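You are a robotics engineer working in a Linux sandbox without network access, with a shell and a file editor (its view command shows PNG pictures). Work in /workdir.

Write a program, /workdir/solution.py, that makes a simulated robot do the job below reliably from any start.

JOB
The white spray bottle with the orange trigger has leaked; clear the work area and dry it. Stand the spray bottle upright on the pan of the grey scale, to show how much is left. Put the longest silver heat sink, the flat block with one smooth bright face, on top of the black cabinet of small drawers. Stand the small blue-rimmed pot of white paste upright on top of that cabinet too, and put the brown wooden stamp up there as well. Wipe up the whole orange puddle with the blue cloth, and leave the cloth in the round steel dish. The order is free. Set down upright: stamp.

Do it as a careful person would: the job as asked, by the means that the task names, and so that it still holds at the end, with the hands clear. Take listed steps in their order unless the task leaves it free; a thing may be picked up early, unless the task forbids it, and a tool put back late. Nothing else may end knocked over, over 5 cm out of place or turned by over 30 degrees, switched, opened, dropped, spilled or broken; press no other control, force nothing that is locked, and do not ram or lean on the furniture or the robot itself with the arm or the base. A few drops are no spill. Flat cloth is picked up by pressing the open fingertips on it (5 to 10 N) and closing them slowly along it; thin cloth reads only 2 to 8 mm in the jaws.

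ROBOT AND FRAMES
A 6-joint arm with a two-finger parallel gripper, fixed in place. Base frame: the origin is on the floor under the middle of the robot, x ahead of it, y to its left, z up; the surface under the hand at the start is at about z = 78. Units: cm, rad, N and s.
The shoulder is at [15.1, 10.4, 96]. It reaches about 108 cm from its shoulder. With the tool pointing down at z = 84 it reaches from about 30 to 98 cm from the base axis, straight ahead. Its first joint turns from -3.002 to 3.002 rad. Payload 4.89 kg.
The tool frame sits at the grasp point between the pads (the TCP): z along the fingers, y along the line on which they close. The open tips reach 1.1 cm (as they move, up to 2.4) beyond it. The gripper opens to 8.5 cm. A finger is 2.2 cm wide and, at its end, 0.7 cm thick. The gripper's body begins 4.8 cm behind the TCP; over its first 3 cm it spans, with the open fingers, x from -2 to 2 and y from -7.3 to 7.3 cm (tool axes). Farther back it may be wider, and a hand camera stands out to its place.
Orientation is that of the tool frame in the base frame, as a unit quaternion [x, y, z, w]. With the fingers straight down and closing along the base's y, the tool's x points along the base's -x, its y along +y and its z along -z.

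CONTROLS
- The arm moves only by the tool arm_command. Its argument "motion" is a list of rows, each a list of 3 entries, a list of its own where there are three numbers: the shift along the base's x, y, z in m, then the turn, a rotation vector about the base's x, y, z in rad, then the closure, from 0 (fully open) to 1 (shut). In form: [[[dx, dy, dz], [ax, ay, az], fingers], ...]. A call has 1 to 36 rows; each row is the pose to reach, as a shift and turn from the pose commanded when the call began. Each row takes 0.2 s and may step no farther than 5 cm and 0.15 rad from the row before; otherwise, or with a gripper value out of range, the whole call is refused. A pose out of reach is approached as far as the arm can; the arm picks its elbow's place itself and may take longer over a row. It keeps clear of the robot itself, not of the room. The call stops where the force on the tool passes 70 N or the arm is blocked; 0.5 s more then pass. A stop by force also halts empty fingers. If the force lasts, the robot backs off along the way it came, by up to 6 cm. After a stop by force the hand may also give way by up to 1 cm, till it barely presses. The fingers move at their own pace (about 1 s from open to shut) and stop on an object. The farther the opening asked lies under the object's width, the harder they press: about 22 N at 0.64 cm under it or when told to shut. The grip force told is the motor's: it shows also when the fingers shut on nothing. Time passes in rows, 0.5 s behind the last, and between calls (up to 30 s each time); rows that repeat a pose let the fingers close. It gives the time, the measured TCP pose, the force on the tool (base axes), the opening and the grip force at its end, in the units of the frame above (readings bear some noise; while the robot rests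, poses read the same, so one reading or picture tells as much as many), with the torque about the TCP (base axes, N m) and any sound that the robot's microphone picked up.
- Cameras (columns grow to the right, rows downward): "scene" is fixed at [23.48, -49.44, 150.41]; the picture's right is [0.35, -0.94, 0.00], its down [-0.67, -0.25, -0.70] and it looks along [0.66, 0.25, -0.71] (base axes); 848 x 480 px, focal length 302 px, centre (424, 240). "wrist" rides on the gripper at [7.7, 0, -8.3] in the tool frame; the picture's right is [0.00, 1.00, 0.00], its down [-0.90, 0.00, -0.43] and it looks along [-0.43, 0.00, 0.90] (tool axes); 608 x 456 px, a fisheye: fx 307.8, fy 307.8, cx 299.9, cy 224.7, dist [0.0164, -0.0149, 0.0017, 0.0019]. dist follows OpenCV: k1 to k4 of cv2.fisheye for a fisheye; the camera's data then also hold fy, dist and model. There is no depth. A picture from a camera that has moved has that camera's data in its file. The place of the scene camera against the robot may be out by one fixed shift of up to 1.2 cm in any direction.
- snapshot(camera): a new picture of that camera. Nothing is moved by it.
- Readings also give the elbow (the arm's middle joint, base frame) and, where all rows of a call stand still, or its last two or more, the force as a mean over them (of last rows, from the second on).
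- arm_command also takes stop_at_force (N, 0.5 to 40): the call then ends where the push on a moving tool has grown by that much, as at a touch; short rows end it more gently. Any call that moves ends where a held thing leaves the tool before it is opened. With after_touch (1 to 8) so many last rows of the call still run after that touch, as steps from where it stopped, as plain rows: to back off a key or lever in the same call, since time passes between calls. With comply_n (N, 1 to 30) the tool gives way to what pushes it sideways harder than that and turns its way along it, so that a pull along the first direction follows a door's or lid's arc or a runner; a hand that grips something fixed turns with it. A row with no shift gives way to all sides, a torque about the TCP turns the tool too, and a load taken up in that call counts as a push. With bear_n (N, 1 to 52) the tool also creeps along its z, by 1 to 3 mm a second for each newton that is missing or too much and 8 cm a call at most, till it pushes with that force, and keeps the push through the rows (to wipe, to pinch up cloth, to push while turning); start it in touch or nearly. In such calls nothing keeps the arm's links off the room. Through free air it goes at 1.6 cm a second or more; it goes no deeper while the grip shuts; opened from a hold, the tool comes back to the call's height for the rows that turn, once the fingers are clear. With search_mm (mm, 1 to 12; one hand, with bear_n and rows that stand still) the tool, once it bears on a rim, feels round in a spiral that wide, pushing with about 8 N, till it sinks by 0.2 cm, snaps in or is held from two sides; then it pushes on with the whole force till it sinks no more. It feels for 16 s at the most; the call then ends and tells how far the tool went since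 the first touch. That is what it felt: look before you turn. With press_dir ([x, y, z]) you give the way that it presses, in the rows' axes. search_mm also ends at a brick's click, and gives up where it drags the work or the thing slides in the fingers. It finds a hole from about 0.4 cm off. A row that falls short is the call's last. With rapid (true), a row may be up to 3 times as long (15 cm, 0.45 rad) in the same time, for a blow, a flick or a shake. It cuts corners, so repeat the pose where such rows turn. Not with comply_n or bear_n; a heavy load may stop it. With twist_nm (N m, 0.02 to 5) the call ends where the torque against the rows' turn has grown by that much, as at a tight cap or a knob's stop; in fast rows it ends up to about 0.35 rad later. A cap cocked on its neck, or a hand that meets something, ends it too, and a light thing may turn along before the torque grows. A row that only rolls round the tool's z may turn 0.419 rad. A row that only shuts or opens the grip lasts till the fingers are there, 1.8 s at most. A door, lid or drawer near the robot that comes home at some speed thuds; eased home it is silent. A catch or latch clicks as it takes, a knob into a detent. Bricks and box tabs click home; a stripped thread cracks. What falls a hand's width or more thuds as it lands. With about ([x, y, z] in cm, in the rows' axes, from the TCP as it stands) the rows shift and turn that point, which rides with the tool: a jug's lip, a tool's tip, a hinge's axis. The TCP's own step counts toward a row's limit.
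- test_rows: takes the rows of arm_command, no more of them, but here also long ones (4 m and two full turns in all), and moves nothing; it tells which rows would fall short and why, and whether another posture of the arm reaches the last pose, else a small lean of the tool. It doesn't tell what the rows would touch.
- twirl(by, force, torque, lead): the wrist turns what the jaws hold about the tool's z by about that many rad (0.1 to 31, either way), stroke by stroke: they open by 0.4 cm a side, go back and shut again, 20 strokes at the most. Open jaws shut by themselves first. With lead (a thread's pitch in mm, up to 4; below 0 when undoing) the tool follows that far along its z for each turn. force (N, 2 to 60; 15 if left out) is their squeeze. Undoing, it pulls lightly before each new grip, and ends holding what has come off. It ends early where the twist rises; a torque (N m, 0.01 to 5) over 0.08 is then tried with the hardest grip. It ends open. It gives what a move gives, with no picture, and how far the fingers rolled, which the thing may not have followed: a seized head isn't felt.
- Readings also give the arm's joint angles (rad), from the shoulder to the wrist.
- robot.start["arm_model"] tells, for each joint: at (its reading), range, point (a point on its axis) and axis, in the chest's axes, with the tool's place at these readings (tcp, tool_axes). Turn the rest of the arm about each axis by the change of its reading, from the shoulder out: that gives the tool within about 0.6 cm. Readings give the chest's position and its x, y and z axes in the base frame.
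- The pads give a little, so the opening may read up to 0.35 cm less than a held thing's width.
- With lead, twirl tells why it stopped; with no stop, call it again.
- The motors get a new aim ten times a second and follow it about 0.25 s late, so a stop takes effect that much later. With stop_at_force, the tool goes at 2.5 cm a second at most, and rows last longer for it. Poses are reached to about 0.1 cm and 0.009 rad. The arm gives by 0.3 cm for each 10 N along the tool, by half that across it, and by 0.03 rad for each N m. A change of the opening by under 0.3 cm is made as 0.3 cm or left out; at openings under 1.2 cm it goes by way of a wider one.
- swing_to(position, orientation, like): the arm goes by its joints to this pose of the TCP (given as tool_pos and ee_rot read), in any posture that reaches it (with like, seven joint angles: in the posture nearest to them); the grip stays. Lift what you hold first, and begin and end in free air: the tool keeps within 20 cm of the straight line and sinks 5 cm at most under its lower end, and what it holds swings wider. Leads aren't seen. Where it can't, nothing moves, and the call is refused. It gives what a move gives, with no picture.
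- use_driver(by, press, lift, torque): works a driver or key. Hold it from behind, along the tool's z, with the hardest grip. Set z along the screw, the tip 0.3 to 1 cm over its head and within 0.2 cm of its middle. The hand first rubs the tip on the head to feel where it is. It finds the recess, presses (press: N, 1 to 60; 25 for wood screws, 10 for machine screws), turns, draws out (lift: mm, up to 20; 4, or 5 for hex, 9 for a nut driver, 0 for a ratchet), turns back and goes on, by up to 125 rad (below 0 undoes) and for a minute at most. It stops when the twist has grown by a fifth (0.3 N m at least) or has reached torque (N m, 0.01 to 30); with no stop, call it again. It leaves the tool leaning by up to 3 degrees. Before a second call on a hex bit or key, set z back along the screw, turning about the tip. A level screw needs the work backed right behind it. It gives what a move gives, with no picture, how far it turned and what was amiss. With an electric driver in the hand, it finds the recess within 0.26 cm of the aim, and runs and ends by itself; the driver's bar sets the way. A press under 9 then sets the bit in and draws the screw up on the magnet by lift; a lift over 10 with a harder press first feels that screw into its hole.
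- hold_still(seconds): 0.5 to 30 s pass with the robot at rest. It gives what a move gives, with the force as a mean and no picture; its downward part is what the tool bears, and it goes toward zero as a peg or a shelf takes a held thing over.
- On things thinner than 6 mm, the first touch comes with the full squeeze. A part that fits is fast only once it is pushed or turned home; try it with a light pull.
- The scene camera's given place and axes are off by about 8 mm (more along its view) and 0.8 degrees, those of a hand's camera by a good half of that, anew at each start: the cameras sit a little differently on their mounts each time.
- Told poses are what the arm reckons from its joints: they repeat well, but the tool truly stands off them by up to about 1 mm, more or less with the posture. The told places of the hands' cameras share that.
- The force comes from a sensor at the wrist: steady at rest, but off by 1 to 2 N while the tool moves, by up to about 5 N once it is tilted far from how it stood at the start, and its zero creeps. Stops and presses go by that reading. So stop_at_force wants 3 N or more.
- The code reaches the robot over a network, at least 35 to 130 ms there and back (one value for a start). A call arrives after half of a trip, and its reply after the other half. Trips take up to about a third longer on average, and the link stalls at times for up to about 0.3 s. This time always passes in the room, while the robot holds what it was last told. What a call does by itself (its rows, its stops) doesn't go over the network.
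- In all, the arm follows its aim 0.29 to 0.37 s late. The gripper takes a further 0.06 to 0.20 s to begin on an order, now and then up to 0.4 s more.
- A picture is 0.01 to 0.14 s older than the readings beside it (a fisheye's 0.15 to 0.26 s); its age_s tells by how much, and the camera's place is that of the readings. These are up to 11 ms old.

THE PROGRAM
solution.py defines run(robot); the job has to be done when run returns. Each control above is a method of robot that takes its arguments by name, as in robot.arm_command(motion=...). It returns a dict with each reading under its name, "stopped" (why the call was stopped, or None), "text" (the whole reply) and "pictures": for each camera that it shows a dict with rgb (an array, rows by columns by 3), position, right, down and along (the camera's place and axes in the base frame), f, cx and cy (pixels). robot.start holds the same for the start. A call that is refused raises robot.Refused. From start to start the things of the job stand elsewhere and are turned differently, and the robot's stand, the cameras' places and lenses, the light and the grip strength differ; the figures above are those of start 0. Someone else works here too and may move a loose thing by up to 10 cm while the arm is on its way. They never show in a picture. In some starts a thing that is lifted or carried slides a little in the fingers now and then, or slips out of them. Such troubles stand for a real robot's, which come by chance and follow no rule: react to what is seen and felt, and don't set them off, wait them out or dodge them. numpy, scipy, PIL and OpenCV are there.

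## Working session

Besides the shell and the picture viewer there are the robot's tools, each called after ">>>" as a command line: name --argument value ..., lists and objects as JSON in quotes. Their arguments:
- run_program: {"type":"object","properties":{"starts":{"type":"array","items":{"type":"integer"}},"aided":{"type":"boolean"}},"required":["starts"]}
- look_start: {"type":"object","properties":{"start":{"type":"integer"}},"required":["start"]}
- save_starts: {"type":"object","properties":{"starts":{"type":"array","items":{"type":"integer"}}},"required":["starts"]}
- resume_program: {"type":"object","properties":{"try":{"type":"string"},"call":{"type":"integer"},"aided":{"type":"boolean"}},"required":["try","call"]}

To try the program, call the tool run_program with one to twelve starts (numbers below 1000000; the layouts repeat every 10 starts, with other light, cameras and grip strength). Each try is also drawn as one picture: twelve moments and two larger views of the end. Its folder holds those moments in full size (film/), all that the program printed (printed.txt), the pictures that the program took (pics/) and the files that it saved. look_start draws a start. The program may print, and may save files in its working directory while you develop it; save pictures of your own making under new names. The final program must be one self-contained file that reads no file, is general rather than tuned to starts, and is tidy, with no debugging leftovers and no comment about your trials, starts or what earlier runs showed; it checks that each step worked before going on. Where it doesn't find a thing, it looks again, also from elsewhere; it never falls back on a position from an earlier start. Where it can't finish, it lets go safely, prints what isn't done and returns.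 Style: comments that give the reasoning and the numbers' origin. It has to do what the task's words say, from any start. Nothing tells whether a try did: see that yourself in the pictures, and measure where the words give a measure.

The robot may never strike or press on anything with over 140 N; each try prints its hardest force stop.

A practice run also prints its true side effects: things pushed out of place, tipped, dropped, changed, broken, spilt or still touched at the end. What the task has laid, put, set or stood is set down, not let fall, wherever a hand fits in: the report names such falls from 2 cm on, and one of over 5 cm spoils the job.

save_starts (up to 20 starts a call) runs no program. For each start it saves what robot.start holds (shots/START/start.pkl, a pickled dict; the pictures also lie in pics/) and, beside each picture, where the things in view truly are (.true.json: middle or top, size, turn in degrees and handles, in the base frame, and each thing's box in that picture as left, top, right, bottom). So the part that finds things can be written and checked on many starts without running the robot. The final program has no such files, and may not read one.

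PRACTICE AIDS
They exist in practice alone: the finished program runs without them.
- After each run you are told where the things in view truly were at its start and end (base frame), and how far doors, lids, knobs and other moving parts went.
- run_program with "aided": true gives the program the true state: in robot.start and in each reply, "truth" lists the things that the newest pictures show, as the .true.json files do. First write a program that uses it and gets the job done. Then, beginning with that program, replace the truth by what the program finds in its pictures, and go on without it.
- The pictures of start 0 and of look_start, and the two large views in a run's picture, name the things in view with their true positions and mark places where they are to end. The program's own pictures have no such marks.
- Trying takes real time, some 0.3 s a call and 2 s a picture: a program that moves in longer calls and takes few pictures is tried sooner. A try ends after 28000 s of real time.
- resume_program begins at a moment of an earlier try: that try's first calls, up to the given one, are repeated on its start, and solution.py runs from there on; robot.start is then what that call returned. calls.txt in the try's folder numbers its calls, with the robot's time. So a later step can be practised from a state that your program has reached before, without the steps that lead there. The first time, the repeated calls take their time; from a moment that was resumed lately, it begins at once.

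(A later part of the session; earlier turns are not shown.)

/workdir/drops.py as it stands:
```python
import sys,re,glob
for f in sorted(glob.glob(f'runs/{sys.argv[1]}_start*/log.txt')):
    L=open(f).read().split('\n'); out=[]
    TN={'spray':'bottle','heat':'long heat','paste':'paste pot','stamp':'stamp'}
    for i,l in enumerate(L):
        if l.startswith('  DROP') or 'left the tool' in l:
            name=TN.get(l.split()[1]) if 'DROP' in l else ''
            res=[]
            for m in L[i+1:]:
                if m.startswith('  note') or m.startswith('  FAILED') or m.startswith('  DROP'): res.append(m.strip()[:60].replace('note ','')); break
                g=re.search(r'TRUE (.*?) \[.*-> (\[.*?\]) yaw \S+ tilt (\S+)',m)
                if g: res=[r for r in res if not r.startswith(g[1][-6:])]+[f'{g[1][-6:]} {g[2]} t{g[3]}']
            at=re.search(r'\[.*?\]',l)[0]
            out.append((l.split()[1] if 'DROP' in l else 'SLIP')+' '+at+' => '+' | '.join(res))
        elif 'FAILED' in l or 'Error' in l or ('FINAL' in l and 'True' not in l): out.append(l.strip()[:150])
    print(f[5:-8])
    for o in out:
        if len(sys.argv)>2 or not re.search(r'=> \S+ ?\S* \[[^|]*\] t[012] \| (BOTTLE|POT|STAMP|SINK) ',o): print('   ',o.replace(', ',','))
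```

>>> run_program --starts '[40,41,42,43,44,45,46,47,48,49]' --aided true

```text
start 40: the program ran to its end; ended at 1562 s after 936 calls; force stops 0; side effects: long sink tipped; long sink was dropped, not set down; stamp was dropped, not set down; paste was dropped, not set down; long heat sink was let fall 32 cm into its place; picture: runs/021_start40/film.png
truly, at the start (base frame, cm): bench cleaner bottle middle [48.5, -5.0, 89.2], turned 47.0 degrees; parts scale pan top [71.8, -31.0, 79.8], turned -90.0 degrees; long heat sink middle [61.3, -5.5, 79.4], turned -5.0 degrees; small parts cabinet top top [94.0, 7.0, 108.0], turned -90.0 degrees; thermal paste pot middle [67.6, 14.6, 79.7], turned 129.0 degrees; rubber stamp middle [73.5, 39.5, 81.3], turned -90.0 degrees; microfibre cloth middle [48.1, 39.9, 78.3], its own corners [[31.6, 56.9, 78.3], [31.3, 24.5, 78.4], [63.6, 23.7, 78.3], [63.8, 56.0, 78.5]], 100% lying open; steel dish middle [40.9, -34.4, 80.5], turned -131.0 degrees; bench cleaner bottle trigger middle [46.4, -7.3, 96.0], turned to -0.0 degrees (shut 0.0, open 20.0)
truly, at the end (base frame, cm): bench cleaner bottle middle [70.3, -31.1, 91.0], turned 0.0 degrees; parts scale pan top [71.8, -31.0, 79.8], turned -90.0 degrees; long heat sink middle [76.7, 5.2, 83.5], turned -55.0 degrees; small parts cabinet top top [94.0, 7.0, 108.0], turned -90.0 degrees; thermal paste pot middle [93.2, -6.0, 109.7], turned 127.0 degrees; rubber stamp middle [93.2, 19.9, 111.3], turned -36.0 degrees; microfibre cloth middle [48.1, 39.9, 78.3], its own corners [[31.6, 56.9, 78.3], [31.3, 24.5, 78.4], [63.6, 23.7, 78.3], [63.8, 56.0, 78.5]], 100% lying open; steel dish middle [40.9, -34.4, 80.5], turned -131.0 degrees
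truly, parts that move: bench cleaner bottle trigger turns from 0 (shut) to 20 (open) degrees: -0 at the start, -0 to -0 on the way, -0 at the end; desk fan vanes turns from 0 (shut) to 180 (open) degrees: 0 at the start, 0 to 0 on the way, 0 at the end; top left small parts cabinet drawer slides from 0 (shut) to 125 (open) mm: 0 at the start, 0 to 0 on the way, 0 at the end; top second small parts cabinet drawer slides from 0 (shut) to 125 (open) mm: 0 at the start, 0 to 0 on the way, 0 at the end; second left small parts cabinet drawer slides from 0 (shut) to 125 (open) mm: 0 at the start, 0 to 0 on the way, 0 at the end; second second small parts cabinet drawer slides from 0 (shut) to 125 (open) mm: 0 at the start, 0 to 0 on the way, 0 at the end; top third small parts cabinet drawer slides from 0 (shut) to 125 (open) mm: 0 at the start, 0 to 0 on the way, 0 at the end; top right small parts cabinet drawer slides from 0 (shut) to 125 (open) mm: 0 at the start, 0 to 0 on the way, 0 at the end
FAILED 0 stamp the stamp can't be found
FAILED 0 heat sink 12 attempts didn't get it there
FAILED 1 heat sink 12 attempts didn't get it there

start 41: the program ran to its end; ended at 2125 s after 1249 calls; force stops 0; side effects: stamp tipped; stamp was dropped, not set down; long sink was dropped, not set down; paste was dropped, not set down; picture: runs/021_start41/film.png
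truly, at the start (base frame, cm): bench cleaner bottle middle [41.5, -11.3, 89.2], turned -65.0 degrees; parts scale pan top [71.8, -36.0, 79.8], turned -90.0 degrees; long heat sink middle [53.5, -12.8, 79.4], turned 131.0 degrees; small parts cabinet top top [94.0, 2.0, 108.0], turned -90.0 degrees; thermal paste pot middle [82.4, 18.0, 79.7], turned -169.0 degrees; rubber stamp middle [73.5, 34.5, 81.3], turned -90.0 degrees; microfibre cloth middle [48.1, 34.9, 78.3], its own corners [[31.6, 51.8, 78.3], [31.3, 19.5, 78.4], [63.6, 18.7, 78.3], [63.8, 50.9, 78.5]], 100% lying open; steel dish middle [39.6, -42.0, 80.5], turned 101.0 degrees; bench cleaner bottle trigger middle [40.2, -8.6, 96.0], turned to -0.0 degrees (shut 0.0, open 20.0)
truly, at the end (base frame, cm): bench cleaner bottle middle [70.6, -36.1, 91.0], turned 0.0 degrees; parts scale pan top [71.8, -36.0, 79.8], turned -90.0 degrees; long heat sink middle [93.3, 1.9, 109.4], turned 1.0 degrees; small parts cabinet top top [94.0, 2.0, 108.0], turned -90.0 degrees; thermal paste pot middle [93.3, -11.0, 109.7], turned 161.0 degrees; rubber stamp middle [66.2, -4.5, 79.3], turned -159.0 degrees; microfibre cloth middle [48.1, 34.9, 78.3], its own corners [[31.6, 51.8, 78.3], [31.3, 19.5, 78.4], [63.6, 18.7, 78.3], [63.8, 50.9, 78.5]], 100% lying open; steel dish middle [39.6, -42.0, 80.5], turned 101.0 degrees
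truly, parts that move: bench cleaner bottle trigger turns from 0 (shut) to 20 (open) degrees: -0 at the start, -0 to -0 on the way, -0 at the end; desk fan vanes turns from 0 (shut) to 180 (open) degrees: 0 at the start, 0 to 0 on the way, 0 at the end; top left small parts cabinet drawer slides from 0 (shut) to 125 (open) mm: 0 at the start, 0 to 0 on the way, 0 at the end; top second small parts cabinet drawer slides from 0 (shut) to 125 (open) mm: 0 at the start, 0 to 0 on the way, 0 at the end; second left small parts cabinet drawer slides from 0 (shut) to 125 (open) mm: 0 at the start, 0 to 0 on the way, 0 at the end; top third small parts cabinet drawer slides from 0 (shut) to 125 (open) mm: 0 at the start, 0 to 0 on the way, 0 at the end; top right small parts cabinet drawer slides from 0 (shut) to 125 (open) mm: 0 at the start, 0 to 0 on the way, 0 at the end; second third small parts cabinet drawer slides from 0 (shut) to 125 (open) mm: 0 at the start, 0 to 0 on the way, 0 at the end
FAILED 0 stamp 12 attempts didn't get it there
FAILED 1 stamp 12 attempts didn't get it there

start 42: the program ran to its end; ended at 1073 s after 652 calls; force stops 0; side effects: spray tipped; spray is still touched; spray was dropped, not set down; stamp was dropped, not set down; paste was dropped, not set down; long sink was dropped, not set down; picture: runs/021_start42/film.png
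truly, at the start (base frame, cm): bench cleaner bottle middle [31.4, -16.7, 89.2], turned -46.0 degrees; parts scale pan top [61.8, -36.0, 79.8], turned -90.0 degrees; long heat sink middle [48.4, -17.3, 79.4], turned 163.0 degrees; small parts cabinet top top [84.0, 2.0, 108.0], turned -90.0 degrees; thermal paste pot middle [65.0, 20.6, 79.7], turned -136.0 degrees; rubber stamp middle [63.5, 34.5, 81.3], turned -90.0 degrees; microfibre cloth middle [38.1, 34.9, 78.3], its own corners [[21.6, 51.8, 78.3], [21.3, 19.5, 78.4], [53.6, 18.7, 78.3], [53.8, 51.0, 78.5]], 100% lying open; steel dish middle [31.6, -39.0, 80.5], turned -86.0 degrees; bench cleaner bottle trigger middle [29.3, -14.5, 96.0], turned to -0.0 degrees (shut 0.0, open 20.0); top left small parts cabinet drawer middle [83.5, 16.5, 102.8], slid to 0.0 (shut 0.0, open 12.5); top second small parts cabinet drawer middle [83.5, 6.8, 102.8], slid to 0.0 (shut 0.0, open 12.5)
truly, at the end (base frame, cm): bench cleaner bottle middle [0.7, -16.3, 14.6], turned 5.0 degrees; parts scale pan top [61.8, -36.0, 79.8], turned -90.0 degrees; long heat sink middle [83.7, 1.9, 109.4], turned 0.0 degrees; small parts cabinet top top [84.0, 2.0, 108.0], turned -90.0 degrees; thermal paste pot middle [83.2, -11.1, 109.7], turned -128.0 degrees; rubber stamp middle [82.9, 14.9, 111.3], turned -1.0 degrees; microfibre cloth middle [38.1, 34.9, 78.3], its own corners [[21.6, 51.8, 78.3], [21.3, 19.5, 78.4], [53.6, 18.7, 78.3], [53.8, 51.0, 78.5]], 100% lying open; steel dish middle [31.6, -39.0, 80.5], turned -86.0 degrees; desk fan vanes middle [73.7, 46.4, 104.5], turned to 0.0 degrees (shut 0.0, open 180.0); top left small parts cabinet drawer middle [83.5, 16.5, 102.8], slid to 0.0 (shut 0.0, open 12.5)
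truly, parts that move: bench cleaner bottle trigger turns from 0 (shut) to 20 (open) degrees: -0 at the start, -0 to -0 on the way, -0 at the end; top left small parts cabinet drawer slides from 0 (shut) to 125 (open) mm: 0 at the start, 0 to 0 on the way, 0 at the end; top second small parts cabinet drawer slides from 0 (shut) to 125 (open) mm: 0 at the start, 0 to 0 on the way, 0 at the end; desk fan vanes turns from 0 (shut) to 180 (open) degrees: 0 at the start, 0 to 0 on the way, 0 at the end; second left small parts cabinet drawer slides from 0 (shut) to 125 (open) mm: 0 at the start, 0 to 0 on the way, 0 at the end; second second small parts cabinet drawer slides from 0 (shut) to 125 (open) mm: 0 at the start, 0 to 0 on the way, 0 at the end; third left small parts cabinet drawer slides from 0 (shut) to 125 (open) mm: 0 at the start, 0 to 0 on the way, 0 at the end; top third small parts cabinet drawer slides from 0 (shut) to 125 (open) mm: 0 at the start, 0 to 0 on the way, 0 at the end
FAILED 0 spray bottle the spray bottle can't be found
FAILED 1 spray bottle the spray bottle can't be found

start 43: the program ran to its end; ended at 1548 s after 960 calls; force stops 0; side effects: stamp tipped; spray tipped; spray was dropped, not set down; stamp was dropped, not set down; long sink was dropped, not set down; paste was dropped, not set down; picture: runs/021_start43/film.png
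truly, at the start (base frame, cm): bench cleaner bottle middle [42.8, -23.4, 89.2], turned 37.0 degrees; parts scale pan top [71.8, -41.0, 79.8], turned -90.0 degrees; long heat sink middle [41.0, -9.5, 79.4], turned 102.0 degrees; small parts cabinet top top [94.0, -3.0, 108.0], turned -90.0 degrees; thermal paste pot middle [82.5, 9.4, 79.7], turned -92.0 degrees; rubber stamp middle [73.5, 29.5, 81.3], turned -90.0 degrees; microfibre cloth middle [48.1, 29.9, 78.3], its own corners [[31.6, 46.8, 78.3], [31.3, 14.5, 78.4], [63.6, 13.7, 78.3], [63.8, 45.9, 78.5]], 100% lying open; steel dish middle [42.5, -46.9, 80.5], turned -170.0 degrees
truly, at the end (base frame, cm): bench cleaner bottle middle [65.6, -16.8, 80.2], turned 8.0 degrees; parts scale pan top [71.8, -41.0, 79.8], turned -90.0 degrees; long heat sink middle [93.7, -3.0, 109.4], turned 1.0 degrees; small parts cabinet top top [94.0, -3.0, 108.0], turned -90.0 degrees; thermal paste pot middle [93.5, -16.0, 109.7], turned -97.0 degrees; rubber stamp middle [81.9, -9.2, 81.1], turned -137.0 degrees; microfibre cloth middle [48.1, 29.9, 78.3], its own corners [[31.6, 46.8, 78.3], [31.4, 14.5, 78.2], [63.6, 13.7, 78.3], [63.8, 45.9, 78.5]], 100% lying open; steel dish middle [42.5, -46.9, 80.5], turned -170.0 degrees
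truly, parts that move: bench cleaner bottle trigger turns from 0 (shut) to 20 (open) degrees: -0 at the start, -0 to -0 on the way, -0 at the end; desk fan vanes turns from 0 (shut) to 180 (open) degrees: 0 at the start, 0 to 0 on the way, 0 at the end; top left small parts cabinet drawer slides from 0 (shut) to 125 (open) mm: 0 at the start, 0 to 0 on the way, -0 at the end; second left small parts cabinet drawer slides from 0 (shut) to 125 (open) mm: 0 at the start, 0 to 0 on the way, 0 at the end; top second small parts cabinet drawer slides from 0 (shut) to 125 (open) mm: 0 at the start, 0 to 0 on the way, 0 at the end; top third small parts cabinet drawer slides from 0 (shut) to 125 (open) mm: 0 at the start, 0 to 0 on the way, 0 at the end; top right small parts cabinet drawer slides from 0 (shut) to 125 (open) mm: 0 at the start, 0 to 0 on the way, 0 at the end; second second small parts cabinet drawer slides from 0 (shut) to 125 (open) mm: 0 at the start, 0 to 0 on the way, 0 at the end
FAILED 0 spray bottle 5 attempts didn't get it there
FAILED 0 stamp it is out of reach
FAILED 0 heat sink the heat sink can't be found
FAILED 1 spray bottle 3 attempts didn't get it there
FAILED 1 stamp it is out of reach

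start 44: the program ran to its end; ended at 1592 s after 1117 calls; force stops 0; side effects: stamp tipped; spray tipped; spray was dropped, not set down; stamp was dropped, not set down; long sink was dropped, not set down; paste was dropped, not set down; picture: runs/021_start44/film.png
truly, at the start (base frame, cm): bench cleaner bottle middle [46.0, -17.8, 89.2], turned 80.0 degrees; parts scale pan top [71.8, -36.0, 79.8], turned -90.0 degrees; long heat sink middle [37.0, -13.2, 79.4], turned -97.0 degrees; small parts cabinet top top [94.0, 2.0, 108.0], turned -90.0 degrees; thermal paste pot middle [76.5, 16.9, 79.7], turned -55.0 degrees; rubber stamp middle [73.5, 34.5, 81.3], turned -90.0 degrees; microfibre cloth middle [48.1, 34.9, 78.3], its own corners [[31.6, 51.9, 78.3], [31.3, 19.5, 78.4], [63.6, 18.7, 78.3], [63.8, 51.0, 78.5]], 100% lying open; steel dish middle [45.0, -33.7, 80.5], turned -116.0 degrees
truly, at the end (base frame, cm): bench cleaner bottle middle [75.9, -23.3, 81.4], turned -100.0 degrees; parts scale pan top [71.8, -36.0, 79.8], turned -90.0 degrees; long heat sink middle [93.8, 2.1, 109.4], turned 0.0 degrees; small parts cabinet top top [94.0, 2.0, 108.0], turned -90.0 degrees; thermal paste pot middle [93.2, -10.8, 109.7], turned -45.0 degrees; rubber stamp middle [95.3, 30.1, 79.3], turned -115.0 degrees; microfibre cloth middle [48.1, 34.9, 78.3], its own corners [[31.6, 51.9, 78.3], [31.3, 19.5, 78.4], [63.6, 18.7, 78.3], [63.8, 51.0, 78.5]], 100% lying open; steel dish middle [45.0, -33.7, 80.5], turned -116.0 degrees
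truly, parts that move: bench cleaner bottle trigger turns from 0 (shut) to 20 (open) degrees: -0 at the start, -0 to -0 on the way, -0 at the end; desk fan vanes turns from 0 (shut) to 180 (open) degrees: 0 at the start, 0 to 0 on the way, 0 at the end; top left small parts cabinet drawer slides from 0 (shut) to 125 (open) mm: 0 at the start, 0 to 0 on the way, 0 at the end; top second small parts cabinet drawer slides from 0 (shut) to 125 (open) mm: 0 at the start, 0 to 0 on the way, 0 at the end; second left small parts cabinet drawer slides from 0 (shut) to 125 (open) mm: 0 at the start, 0 to 0 on the way, 0 at the end; top third small parts cabinet drawer slides from 0 (shut) to 125 (open) mm: 0 at the start, 0 to 0 on the way, 0 at the end; top right small parts cabinet drawer slides from 0 (shut) to 125 (open) mm: 0 at the start, 0 to 0 on the way, 0 at the end; second third small parts cabinet drawer slides from 0 (shut) to 125 (open) mm: 0 at the start, 0 to 0 on the way, 0 at the end
FAILED 0 spray bottle 4 attempts didn't get it there
FAILED 0 stamp 12 attempts didn't get it there
FAILED 1 spray bottle 3 attempts didn't get it there
FAILED 1 stamp 12 attempts didn't get it there

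start 45: the program ran to its end; ended at 1754 s after 1070 calls; force stops 0; side effects: long sink tipped; spray tipped; heat sink was pushed out of place; long sink was dropped, not set down; spray was dropped, not set down; paste was dropped, not set down; picture: runs/021_start45/film.png
truly, at the start (base frame, cm): bench cleaner bottle middle [41.0, -24.2, 89.2], turned -3.0 degrees; parts scale pan top [71.8, -41.0, 79.8], turned -90.0 degrees; long heat sink middle [59.9, -19.3, 79.4], turned -94.0 degrees; small parts cabinet top top [94.0, -3.0, 108.0], turned -90.0 degrees; thermal paste pot middle [72.9, 20.3, 79.7], turned 104.0 degrees; rubber stamp middle [73.5, 29.5, 81.3], turned -90.0 degrees; microfibre cloth middle [48.1, 29.9, 78.3], its own corners [[31.6, 46.9, 78.3], [31.3, 14.5, 78.4], [63.6, 13.7, 78.3], [63.8, 46.0, 78.5]], 100% lying open; steel dish middle [48.0, -44.4, 80.5], turned -24.0 degrees; bench cleaner bottle trigger middle [37.9, -24.0, 96.0], turned to -0.0 degrees (shut 0.0, open 20.0)
truly, at the end (base frame, cm): bench cleaner bottle middle [67.7, -23.3, 83.6], turned -104.0 degrees; parts scale pan top [71.8, -41.0, 79.8], turned -90.0 degrees; long heat sink middle [64.0, -9.3, 80.9], turned -104.0 degrees; small parts cabinet top top [94.0, -3.0, 108.0], turned -90.0 degrees; thermal paste pot middle [93.3, -16.1, 109.7], turned 99.0 degrees; rubber stamp middle [93.3, 9.8, 111.3], turned 34.0 degrees; microfibre cloth middle [48.1, 29.9, 78.3], its own corners [[31.6, 46.9, 78.3], [31.3, 14.5, 78.4], [63.6, 13.7, 78.3], [63.8, 46.0, 78.5]], 100% lying open; steel dish middle [48.0, -44.4, 80.5], turned -24.0 degrees
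truly, parts that move: bench cleaner bottle trigger turns from 0 (shut) to 20 (open) degrees: -0 at the start, -0 to -0 on the way, -0 at the end; desk fan vanes turns from 0 (shut) to 180 (open) degrees: 0 at the start, 0 to 0 on the way, 0 at the end; top left small parts cabinet drawer slides from 0 (shut) to 125 (open) mm: 0 at the start, 0 to 0 on the way, 0 at the end; second left small parts cabinet drawer slides from 0 (shut) to 125 (open) mm: 0 at the start, 0 to 0 on the way, 0 at the end; top second small parts cabinet drawer slides from 0 (shut) to 125 (open) mm: 0 at the start, 0 to 0 on the way, 0 at the end; top third small parts cabinet drawer slides from 0 (shut) to 125 (open) mm: 0 at the start, 0 to 0 on the way, 0 at the end; top right small parts cabinet drawer slides from 0 (shut) to 125 (open) mm: 0 at the start, 0 to 0 on the way, 0 at the end; second second small parts cabinet drawer slides from 0 (shut) to 125 (open) mm: 0 at the start, 0 to 0 on the way, 0 at the end
FAILED 0 spray bottle 5 attempts didn't get it there
FAILED 0 heat sink 4 attempts didn't get it there
FAILED 1 spray bottle 3 attempts didn't get it there
FAILED 1 heat sink 3 attempts didn't get it there

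start 46: the program ran to its end; ended at 1169 s after 773 calls; force stops 1, the hardest at 110 N; side effects: stamp tipped; heat sink was pushed out of place; stamp was dropped, not set down; paste was dropped, not set down; long sink was dropped, not set down; rubber stamp was let fall 22 cm into its place; picture: runs/021_start46/film.png
truly, at the start (base frame, cm): bench cleaner bottle middle [42.4, -14.2, 89.2], turned -107.0 degrees; parts scale pan top [71.8, -36.0, 79.8], turned -90.0 degrees; long heat sink middle [61.3, -4.3, 79.4], turned -86.0 degrees; small parts cabinet top top [94.0, 2.0, 108.0], turned -90.0 degrees; thermal paste pot middle [80.1, 7.1, 79.7], turned -20.0 degrees; rubber stamp middle [73.5, 34.5, 81.3], turned -90.0 degrees; microfibre cloth middle [48.1, 34.9, 78.3], its own corners [[31.6, 51.8, 78.3], [31.3, 19.5, 78.4], [63.6, 18.7, 78.3], [63.8, 50.9, 78.5]], 100% lying open; steel dish middle [42.2, -42.3, 80.5], turned 118.0 degrees; bench cleaner bottle trigger middle [43.3, -11.3, 96.0], turned to -0.0 degrees (shut 0.0, open 20.0)
truly, at the end (base frame, cm): bench cleaner bottle middle [72.7, -36.1, 91.0], turned 179.0 degrees; parts scale pan top [71.8, -36.0, 79.8], turned -90.0 degrees; long heat sink middle [93.5, 1.9, 109.4], turned 180.0 degrees; small parts cabinet top top [94.0, 2.0, 108.0], turned -90.0 degrees; thermal paste pot middle [93.3, -11.1, 109.7], turned -27.0 degrees; rubber stamp middle [86.6, 34.2, 79.3], turned 74.0 degrees; microfibre cloth middle [48.1, 34.9, 78.3], its own corners [[31.6, 51.8, 78.3], [31.3, 19.5, 78.4], [63.6, 18.7, 78.3], [63.8, 50.9, 78.5]], 100% lying open; steel dish middle [42.2, -42.3, 80.5], turned 118.0 degrees
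truly, parts that move: bench cleaner bottle trigger turns from 0 (shut) to 20 (open) degrees: -0 at the start, -0 to -0 on the way, -0 at the end; desk fan vanes turns from 0 (shut) to 180 (open) degrees: 0 at the start, -1.3 to 0 on the way, -1.2 at the end; top left small parts cabinet drawer slides from 0 (shut) to 125 (open) mm: 0 at the start, 0 to 0 on the way, 0 at the end; top second small parts cabinet drawer slides from 0 (shut) to 125 (open) mm: 0 at the start, 0 to 0 on the way, 0 at the end; second left small parts cabinet drawer slides from 0 (shut) to 125 (open) mm: 0 at the start, 0 to 0 on the way, 0 at the end; top third small parts cabinet drawer slides from 0 (shut) to 125 (open) mm: 0 at the start, 0 to 0 on the way, 0 at the end; top right small parts cabinet drawer slides from 0 (shut) to 125 (open) mm: 0 at the start, 0 to 0 on the way, 0 at the end; second third small parts cabinet drawer slides from 0 (shut) to 125 (open) mm: 0 at the start, 0 to 0 on the way, 0 at the end
FAILED 0 stamp the arm was stopped in row 20: the force on the tool passed its limit at 110 N (the readings are from after the stop); the commanded pose is now the measured one
FAILED 1 stamp 12 attempts didn't get it there

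start 47: the program ran to its end; ended at 1084 s after 676 calls; force stops 0; side effects: stamp tipped; heat sink was pushed out of place; stamp was dropped, not set down; paste was dropped, not set down; long sink was dropped, not set down; cloth was laid on the spill, not wiped over it; picture: runs/021_start47/film.png
truly, at the start (base frame, cm): bench cleaner bottle middle [31.1, -19.6, 89.2], turned 58.0 degrees; parts scale pan top [61.8, -36.0, 79.8], turned -90.0 degrees; long heat sink middle [43.6, -22.1, 79.4], turned 168.0 degrees; small parts cabinet top top [84.0, 2.0, 108.0], turned -90.0 degrees; thermal paste pot middle [39.1, 14.4, 79.7], turned 7.0 degrees; rubber stamp middle [63.5, 34.5, 81.3], turned -90.0 degrees; microfibre cloth middle [38.1, 34.9, 78.3], its own corners [[21.6, 51.8, 78.3], [21.3, 19.5, 78.4], [53.6, 18.7, 78.3], [53.8, 51.0, 78.5]], 100% lying open; steel dish middle [33.7, -42.1, 80.5], turned -154.0 degrees
truly, at the end (base frame, cm): bench cleaner bottle middle [60.6, -36.1, 91.0], turned 0.0 degrees; parts scale pan top [61.8, -36.0, 79.8], turned -90.0 degrees; long heat sink middle [83.6, 1.9, 109.4], turned 0.0 degrees; small parts cabinet top top [84.0, 2.0, 108.0], turned -90.0 degrees; thermal paste pot middle [83.3, -11.1, 109.7], turned 27.0 degrees; rubber stamp middle [87.6, 27.1, 80.1], turned 21.0 degrees; microfibre cloth middle [38.1, 34.9, 78.3], its own corners [[21.6, 51.8, 78.3], [21.3, 19.5, 78.4], [53.6, 18.7, 78.3], [53.8, 51.0, 78.5]], 100% lying open; steel dish middle [33.7, -42.1, 80.5], turned -154.0 degrees; desk fan vanes middle [73.7, 46.4, 104.5], turned to 0.0 degrees (shut 0.0, open 180.0); top left small parts cabinet drawer middle [83.5, 16.5, 102.8], slid to 0.0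 (shut 0.0, open 12.5)
truly, parts that move: bench cleaner bottle trigger turns from 0 (shut) to 20 (open) degrees: -0 at the start, -0 to -0 on the way, -0 at the end; desk fan vanes turns from 0 (shut) to 180 (open) degrees: 0 at the start, 0 to 0 on the way, 0 at the end; top left small parts cabinet drawer slides from 0 (shut) to 125 (open) mm: 0 at the start, 0 to 0 on the way, 0 at the end; top second small parts cabinet drawer slides from 0 (shut) to 125 (open) mm: 0 at the start, 0 to 0 on the way, 0 at the end; second left small parts cabinet drawer slides from 0 (shut) to 125 (open) mm: 0 at the start, 0 to 0 on the way, 0 at the end; second second small parts cabinet drawer slides from 0 (shut) to 125 (open) mm: 0 at the start, 0 to 0 on the way, 0 at the end; third left small parts cabinet drawer slides from 0 (shut) to 125 (open) mm: 0 at the start, 0 to 0 on the way, 0 at the end; top third small parts cabinet drawer slides from 0 (shut) to 125 (open) mm: 0 at the start, 0 to 0 on the way, 0 at the end
FAILED 0 stamp the stamp can't be found
FAILED 1 stamp the stamp can't be found

start 48: the program ran to its end; ended at 967 s after 591 calls; force stops 0; side effects: paste was dropped, not set down; stamp was dropped, not set down; long sink was dropped, not set down; spray was dropped, not set down; cloth was laid on the spill, not wiped over it; bench cleaner bottle was let fall 5 cm into its place; picture: runs/021_start48/film.png
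truly, at the start (base frame, cm): bench cleaner bottle middle [33.8, -23.0, 89.2], turned 120.0 degrees; parts scale pan top [66.8, -31.0, 79.8], turned -90.0 degrees; long heat sink middle [56.1, -17.6, 79.4], turned -8.0 degrees; small parts cabinet top top [89.0, 7.0, 108.0], turned -90.0 degrees; thermal paste pot middle [74.4, 3.7, 79.7], turned 13.0 degrees; rubber stamp middle [68.5, 39.5, 81.3], turned -90.0 degrees; microfibre cloth middle [43.1, 39.9, 78.3], its own corners [[26.6, 56.8, 78.3], [26.3, 24.5, 78.4], [58.6, 23.7, 78.3], [58.8, 56.0, 78.5]], 100% lying open; steel dish middle [37.9, -39.2, 80.5], turned -163.0 degrees; bench cleaner bottle trigger middle [35.4, -25.7, 96.0], turned to -0.0 degrees (shut 0.0, open 20.0)
truly, at the end (base frame, cm): bench cleaner bottle middle [67.4, -31.2, 91.0], turned -180.0 degrees; parts scale pan top [66.8, -31.0, 79.8], turned -90.0 degrees; long heat sink middle [88.7, 7.1, 109.4], turned 1.0 degrees; small parts cabinet top top [89.0, 7.0, 108.0], turned -90.0 degrees; thermal paste pot middle [88.3, -6.0, 109.7], turned -129.0 degrees; rubber stamp middle [88.3, 20.0, 111.3], turned 35.0 degrees; microfibre cloth middle [43.1, 39.9, 78.3], its own corners [[26.6, 56.8, 78.3], [26.3, 24.5, 78.4], [58.7, 23.7, 78.3], [58.8, 55.9, 78.5]], 100% lying open; steel dish middle [37.9, -39.2, 80.5], turned -163.0 degrees
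truly, parts that move: bench cleaner bottle trigger turns from 0 (shut) to 20 (open) degrees: -0 at the start, -0 to -0 on the way, -0 at the end; top left small parts cabinet drawer slides from 0 (shut) to 125 (open) mm: 0 at the start, 0 to 0 on the way, 0 at the end; desk fan vanes turns from 0 (shut) to 180 (open) degrees: 0 at the start, 0 to 0 on the way, 0 at the end; top second small parts cabinet drawer slides from 0 (shut) to 125 (open) mm: 0 at the start, 0 to 0 on the way, 0 at the end; second left small parts cabinet drawer slides from 0 (shut) to 125 (open) mm: 0 at the start, 0 to 0 on the way, 0 at the end; second second small parts cabinet drawer slides from 0 (shut) to 125 (open) mm: 0 at the start, 0 to 0 on the way, 0 at the end; top third small parts cabinet drawer slides from 0 (shut) to 125 (open) mm: 0 at the start, 0 to 0 on the way, 0 at the end; third left small parts cabinet drawer slides from 0 (shut) to 125 (open) mm: 0 at the start, 0 to 0 on the way, 0 at the end

start 49: the program ran to its end; ended at 437 s after 473 calls; force stops 0; side effects: spray is still touched; picture: runs/021_start49/film.png
truly, at the start (base frame, cm): bench cleaner bottle middle [45.7, -16.0, 89.2], turned -21.0 degrees; parts scale pan top [71.8, -36.0, 79.8], turned -90.0 degrees; long heat sink middle [60.4, -15.0, 79.4], turned 34.0 degrees; small parts cabinet top top [94.0, 2.0, 108.0], turned -90.0 degrees; thermal paste pot middle [78.4, 8.1, 79.7], turned -148.0 degrees; rubber stamp middle [73.5, 34.5, 81.3], turned -90.0 degrees; microfibre cloth middle [48.1, 34.9, 78.3], its own corners [[31.6, 51.9, 78.3], [31.3, 19.5, 78.4], [63.6, 18.7, 78.3], [63.8, 51.0, 78.5]], 100% lying open; steel dish middle [45.8, -43.5, 80.5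], turned 123.0 degrees; bench cleaner bottle trigger middle [42.8, -14.9, 96.0], turned to -0.0 degrees (shut 0.0, open 20.0)
truly, at the end (base frame, cm): bench cleaner bottle middle [43.0, -12.0, 89.4], turned -7.0 degrees; parts scale pan top [71.8, -36.0, 79.8], turned -90.0 degrees; long heat sink middle [60.4, -15.0, 79.4], turned 34.0 degrees; small parts cabinet top top [94.0, 2.0, 108.0], turned -90.0 degrees; thermal paste pot middle [78.4, 8.1, 79.7], turned -148.0 degrees; rubber stamp middle [73.5, 34.5, 81.3], turned -90.0 degrees; microfibre cloth middle [48.1, 34.9, 78.3], its own corners [[31.6, 51.9, 78.3], [31.3, 19.5, 78.4], [63.6, 18.7, 78.3], [63.8, 51.0, 78.5]], 100% lying open; steel dish middle [46.2, -44.8, 80.5], turned 135.0 degrees; bench cleaner bottle trigger middle [40.3, -10.8, 96.3], turned to -0.0 degrees (shut 0.0, open 20.0); small heat sink middle [72.0, -17.0, 80.9], turned -90.0 degrees; small heat sink middle [72.5, -10.0, 80.9], turned -84.0 degrees; small heat sink middle [71.0, -3.5, 80.9], turned -98.0 degrees; parts scale tare button middle [61.4, -41.5, 79.9], slid to -0.0 (shut 0.0, open 0.2); small heat sink middle [79.0, -14.0, 80.9], turned -5.0 degrees; parts scale middle [70.0, -36.0, 78.9], turned -90.0 degrees; small heat sink middle [85.0, -21.5, 79.4], turned -78.0 degrees
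truly, parts that move: bench cleaner bottle trigger turns from 0 (shut) to 20 (open) degrees: -0 at the start, -0 to -0 on the way, -0 at the end; desk fan vanes turns from 0 (shut) to 180 (open) degrees: 0 at the start, 0 to 0 on the way, 0 at the end; top left small parts cabinet drawer slides from 0 (shut) to 125 (open) mm: 0 at the start, 0 to 0 on the way, 0 at the end; top second small parts cabinet drawer slides from 0 (shut) to 125 (open) mm: 0 at the start, 0 to 0 on the way, 0 at the end; second left small parts cabinet drawer slides from 0 (shut) to 125 (open) mm: 0 at the start, 0 to 0 on the way, 0 at the end; top third small parts cabinet drawer slides from 0 (shut) to 125 (open) mm: 0 at the start, 0 to 0 on the way, 0 at the end; top right small parts cabinet drawer slides from 0 (shut) to 125 (open) mm: 0 at the start, 0 to 0 on the way, 0 at the end; second third small parts cabinet drawer slides from 0 (shut) to 125 (open) mm: 0 at the start, 0 to 0 on the way, 0 at the end
FAILED 0 spray bottle the spray bottle can't be found
FAILED 0 paste pot the paste pot can't be found
FAILED 0 stamp the stamp can't be found
FAILED 0 heat sink the heat sink can't be found
FAILED 1 spray bottle the spray bottle can't be found
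FAILED 1 paste pot the paste pot can't be found
FAILED 1 stamp the stamp can't be found
FAILED 1 heat sink the heat sink can't be found
```

```bash
cd /workdir && grep -v 'view ' runs/021_start49/log.txt | cut -c1-200 | sed 's/, /,/g' | sed -n '18,44p'; echo ...; grep -B14 -A4 'travel.*STOP.*110' runs/021_start46/log.txt | grep -v 'view ' | cut -c1-150 | sed 's/, /,/g'
```

```text
#31 46s travel<look_at<find [84.2,11.9,123.0] Fz -0.1 gap 8.53  
  note CABINET [93.7,2.1,78.0] 0 0.88
#34 51s travel<look_at<find [37.5,-6.2,123.0] Fz -0.2 gap 8.53  
#37 54s travel<look_at<find [37.5,-26.3,123.0] Fz -0.4 gap 8.53  
  note BOTTLE [46.8,-16.3,78.0] -21 0.82
#40 58s travel<pick<deliver [46.2,-16.1,123.0] Fz 0.3 gap 8.53  
  confirm spray bottle 0.83 
  note BOTTLE [46.6,-16.3,78.0] -23 0.83
#43 61s pick<deliver [46.1,-16.0,108.3] Fz 0.1 gap 8.53  
  confirm spray bottle 0.86 
  note BOTTLE [46.8,-16.3,78.0] -21 0.86
#46 63s set_gap<pick<deliver [46.1,-16.0,108.2] Fz -0.3 gap 5.42  
#47 68s pick<deliver [46.2,-16.1,99.2] Fz 0.4 gap 5.42  
#48 69s grip<pick<deliver [46.2,-16.1,99.2] Fz 0.2 gap 2.39  
#49 71s pick<deliver [46.2,-16.0,104.7] Fz -5.6 gap 2.39  
  DROP spray bottle [51.8,-25.5,109.2]
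#50 73s travel<deliver [58.2,-29.0,109.2] Fz -0.3 gap 3.88  ['heard: thud']
#51 75s set_gap [58.2,-29.0,109.1] Fz -0.1 gap 8.53  
#52 78s travel<look_over [41.9,-32.0,123.0] Fz -0.2 gap 8.53  
  TRUE bench cleaner bottle [45.7,-16.0,89.2] -> [50.7,-35.0,83.2] yaw -1.0 tilt 76 
  TRUE steel dish [45.8,-43.5,80.5] -> [45.9,-43.5,80.8] yaw 123.0 tilt 4 
#55 81s travel<look_over [42.0,-0.0,123.0] Fz 0.1 gap 8.53  
#58 84s travel<look_over [42.0,30.0,123.0] Fz 0.0 gap 8.53  
#61 88s travel<look_over [62.0,28.0,123.1] Fz 0.0 gap 8.53  
#64 91s travel<look_over [62.0,-0.0,123.0] Fz -0.2 gap 8.53  
#67 94s travel<look_over [62.0,-28.0,123.1] Fz -0.1 gap 8.53  
#70 98s travel<look_over [62.0,-12.0,126.1] Fz 0.0 gap 8.53  
...
  note STAMP_FLAT [86.6,33.8,78.0] 164 0.67
#399 622s travel<pick<bring_up [76.6,36.6,123.0] Fz -1.4 gap 8.51  
  confirm stamp 0.0 REJECTED
#402 625s travel<look_at<find [70.8,30.6,123.0] Fz -0.5 gap 8.51  
#405 628s travel<look_at<find [74.2,20.3,123.0] Fz -0.5 gap 8.51  
  note STAMP_FLAT [86.6,33.8,78.0] 163 0.67
#408 630s travel<look_at<find [75.4,12.4,123.0] Fz -0.4 gap 8.51  
#411 634s travel<look_at<find [69.7,34.9,123.0] Fz -1.0 gap 8.51  
  note STAMP_FLAT [86.6,33.8,78.0] 163 0.67
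#414 641s travel<pick<bring_up [82.0,33.8,108.9] Fz 1.4 gap 8.51 STOP stopped in row 20: the force on the tool passed its limit at 110 N (the readin
  FAILED stamp the arm was stopped in row 20: the force on the tool passed its limit at 110 N (the readings are from after the stop); the commanded po
#415 642s let_go_safely [82.2,33.8,109.6] Fz 13.3 gap 8.51  
#416 643s let_go_safely [82.1,33.8,109.7] Fz 5.6 gap 8.51  
#417 648s travel<look_at<find [51.8,5.8,122.6] Fz -0.3 gap 8.51  
```

```bash
cd /workdir && python3 drops.py 021 | cut -c1-170 | grep -v FAILED
```

```text
021_start40
    spray [48.9,-4.6,109.2] => BOTTLE [49.2,-4.4,78.0] 45 0.79
    stamp [72.1,38.3,120.5] =>  stamp [74.6,26.2,80.1] t106 | STAMP_ON_EDGE [74.7,25.8,78.0] 92 0.79
    heat [64.3,3.5,117.7] => t sink [76.7,5.2,83.5] t90 | SINK_ON_END [34.8,4.1,78.0] -180 0.68
021_start41
    paste [76.2,14.3,117.5] => POT_UPSIDE_DOWN [76.3,26.9,78.0] 0 0.96
    stamp [71.9,33.6,100.6] =>  stamp [76.8,30.3,80.1] t106 | STAMP_ON_EDGE [76.4,30.5,78.0] -17 0.8
    SLIP [66.7,8.5,96.0] =>  stamp [68.3,11.0,80.1] t106 | STAMP_ON_EDGE [68.4,11.4,78.0] 241 0.84
    SLIP [65.1,5.6,85.3] =>  stamp [63.6,9.8,79.3] t91 | STAMP_FLAT [63.6,10.3,78.0] 265 0.89
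    stamp [89.2,14.8,120.5] =>  stamp [70.0,20.2,80.1] t106 | STAMP_ON_EDGE [69.8,20.0,78.0] 51 0.86
    SLIP [90.5,14.9,120.5] =>  stamp [58.6,-9.4,80.5] t63 | STAMP_FLAT [58.9,-9.2,78.0] -126 0.62
    heat [52.1,-11.1,109.7] => t sink [52.1,-12.3,79.4] t0 |  stamp [66.2,-4.5,79.3] t91 | SINK [52.1,-12.3,78.0] -61 0.98
    heat [53.2,-14.2,113.7] => t sink [52.2,-14.9,80.9] t90 | SINK_ON_SIDE [52.2,-14.9,78.0] -21 0.96
021_start42
    spray [34.5,-19.1,109.2] => bottle [0.8,-16.2,14.7] t38 | BOTTLE_LEFT [69.8,39.5,78.0] -159 0.52
    stamp [65.4,24.4,120.5] =>  stamp [68.6,17.7,79.3] t91 | STAMP_FLAT [68.1,17.5,78.0] 17 0.68
    stamp [54.8,6.7,120.5] =>  stamp [66.4,8.7,79.3] t91 | STAMP_FLAT [66.9,8.7,78.0] 180 0.9
    heat [46.4,-16.6,117.7] => SINK_UPSIDE_DOWN [45.8,-17.0,78.0] 37 0.97
021_start43
    spray [68.3,-34.5,109.2] => bottle [65.6,-16.8,80.2] t95 | BOTTLE_LEFT [66.3,-16.8,78.0] 98 0.65
    stamp [81.8,11.9,120.5] =>  stamp [81.9,-9.2,81.1] t47 | STAMP_FLAT [82.4,-9.3,78.0] -40 0.58
    SLIP [41.3,4.8,98.8] => t sink [36.2,11.5,79.6] t178 | SINK_UPSIDE_DOWN [36.2,11.4,78.0] -49 0.89
021_start44
    spray [69.8,-32.8,109.2] => bottle [75.9,-23.3,81.4] t86 | BOTTLE_LEFT [76.8,-25.5,78.0] -1 0.61
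    stamp [79.0,19.5,120.5] =>  stamp [95.3,30.1,79.3] t91 | STAMP_FLAT [94.8,30.3,78.0] 335 0.63
    heat [58.1,-2.0,117.7] => t sink [54.4,1.1,80.9] t90 | SINK_ON_SIDE [54.4,1.1,78.0] 51 0.94
021_start45
    spray [65.2,-37.4,111.0] => bottle [69.3,-23.3,83.6] t97 | BOTTLE_LEFT [70.5,-23.2,78.0] 94 0.49
    stamp [71.7,29.2,116.5] =>  stamp [82.5,27.6,79.3] t91 | STAMP_FLAT [82.9,27.3,78.0] 152 0.86
    stamp [70.2,13.4,112.5] =>  stamp [78.0,3.6,80.1] t106 | STAMP_ON_EDGE [78.1,3.2,78.0] 129 0.89
    heat [61.8,-8.7,107.0] => t sink [64.0,-9.3,80.9] t90 | SINK_ON_SIDE [63.9,-9.4,78.0] 76 0.98
021_start46
    spray [68.3,-29.5,109.2] => bottle [66.7,-14.0,81.8] t83 | BOTTLE_RIGHT [65.7,-14.4,78.0] 113 0.73
    stamp [71.4,34.0,108.5] =>  stamp [86.6,34.2,79.3] t91 | STAMP_FLAT [86.5,33.7,78.0] 162 0.66
    heat [61.2,-6.8,117.7] => t sink [62.7,-6.9,79.4] t0 |  vanes [84.7,46.1,104.5] tNone | SINK [62.5,-7.0,78.0] -92 0.98
    SLIP [61.2,-6.8,101.2] => t sink [62.7,-6.9,79.4] t0 |  vanes [84.7,46.1,104.5] tNone | SINK [62.5,-7.0,78.0] -92 0.98
    heat [62.7,-1.6,117.7] => t sink [65.2,-2.4,79.4] t180 | SINK_UPSIDE_DOWN [65.0,-2.4,78.0] 55 0.9
021_start47
    spray [42.2,-4.9,109.2] => bottle [33.7,6.8,80.3] t95 | BOTTLE_LEFT [34.4,7.6,78.0] 137 0.57
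    heat [39.5,-21.5,105.7] => t sink [40.0,-19.6,80.9] t90 | SINK_ON_SIDE [40.0,-19.7,78.0] -26 0.85
021_start48
    paste [73.8,1.7,117.5] => te pot [67.4,15.7,81.2] t90 | POT_ON_SIDE [67.4,15.8,78.0] 65 0.78
    stamp [68.4,37.9,120.5] =>  stamp [55.0,31.0,79.7] t91 | STAMP_FLAT [54.8,30.7,78.0] 76 0.76
    stamp [54.1,14.4,108.6] =>  stamp [59.3,18.0,79.3] t91 | STAMP_FLAT [58.8,18.1,78.0] 346 0.87
021_start49
    spray [51.8,-25.5,109.2] => bottle [50.7,-35.0,83.2] t76 | l dish [45.9,-43.5,80.8] t4 | BOTTLE_RIGHT [52.0,-36.2,78.0] -86 0.55
```

```bash
cd /workdir && grep -v 'view \|look_over' runs/021_start49/log.txt | cut -c1-220 | sed 's/, /,/g' | sed -n '37,72p'
```

```text
  TRUE steel dish [45.8,-43.5,80.5] -> [45.9,-43.5,80.8] yaw 123.0 tilt 4 
  note BOTTLE_RIGHT [52.0,-36.2,78.0] -86 0.55
#79 116s travel<look_at<find [42.9,-26.2,123.0] Fz -0.1 gap 8.53  
#82 119s travel<look_at<find [43.0,-46.2,123.0] Fz 0.1 gap 8.53  
  note BOTTLE_RIGHT [52.1,-34.6,78.0] -87 0.7
#85 122s travel<look_at<find [43.0,-54.6,123.0] Fz -0.1 gap 8.53  
#88 126s travel<look_at<find [43.0,-14.6,123.0] Fz 0.2 gap 8.53  
  note BOTTLE_RIGHT [52.1,-34.6,78.0] -87 0.63
#91 133s travel<pick<bring_up [52.1,-35.7,123.1] Fz 0.4 gap 8.53  
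  confirm spray bottle 0.77 
  note BOTTLE_RIGHT [51.2,-35.4,78.0] -92 0.77
#94 137s pick<bring_up [51.2,-36.3,88.4] Fz 0.3 gap 8.53  
  confirm spray bottle 0.71 
  note BOTTLE_RIGHT [51.1,-36.6,78.0] -96 0.71
#97 142s pick<bring_up [51.6,-33.2,80.6] Fz 2.2 gap 8.53  
#98 144s grip<pick<bring_up [51.6,-33.2,80.6] Fz 3.2 gap 7.32  
#99 146s pick<bring_up [51.2,-35.6,85.4] Fz -5.6 gap 7.32  
#100 150s travel<bring_up [45.1,-14.0,97.6] Fz -7.3 gap 6.91  
#101 154s set_down<bring_up [45.0,-13.6,90.4] Fz -6.8 gap 6.91  
#102 158s set_down<bring_up [45.0,-13.6,88.9] Fz -5.4 gap 6.91 STOP stopped in row 16: the force on the tool changed by as much as was asked; the commanded pose now lies on the r 
#103 159s set_gap<set_down<bring_up [45.0,-13.6,89.0] Fz -0.4 gap 8.53  
#104 160s set_down<bring_up [45.0,-13.0,89.3] Fz -2.5 gap 8.53  
#105 161s travel<look_at<find [45.0,-13.0,89.4] Fz -2.1 gap 8.53  
  TRUE bench cleaner bottle [50.7,-35.0,83.2] -> [43.0,-11.6,89.5] yaw 3.0 tilt 11 
  TRUE steel dish [45.9,-43.5,80.8] -> [46.2,-44.8,80.5] yaw 135.0 tilt 0 
#108 163s travel<look_at<find [45.0,-13.0,89.4] Fz -2.1 gap 8.53  
#111 165s travel<find [45.0,-13.0,89.4] Fz -1.1 gap 8.53  
#114 167s travel<find [45.0,-13.0,89.4] Fz -1.0 gap 8.53  
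#117 169s travel<find [45.0,-13.0,89.4] Fz -1.4 gap 8.53  
#120 171s travel<find [45.0,-13.0,89.4] Fz -0.9 gap 8.53  
#123 173s travel<find [45.0,-13.0,89.4] Fz -0.7 gap 8.53  
#126 175s travel<find [45.0,-13.0,89.4] Fz -1.2 gap 8.53  
#129 177s travel<find [45.0,-13.0,89.4] Fz -1.0 gap 8.53  
#132 179s travel<find [45.0,-13.0,89.4] Fz -1.0 gap 8.53  
#135 183s travel<find [45.0,-13.0,89.4] Fz -1.3 gap 8.53  
#138 185s travel<find [45.0,-13.0,89.4] Fz -1.8 gap 8.53  
```

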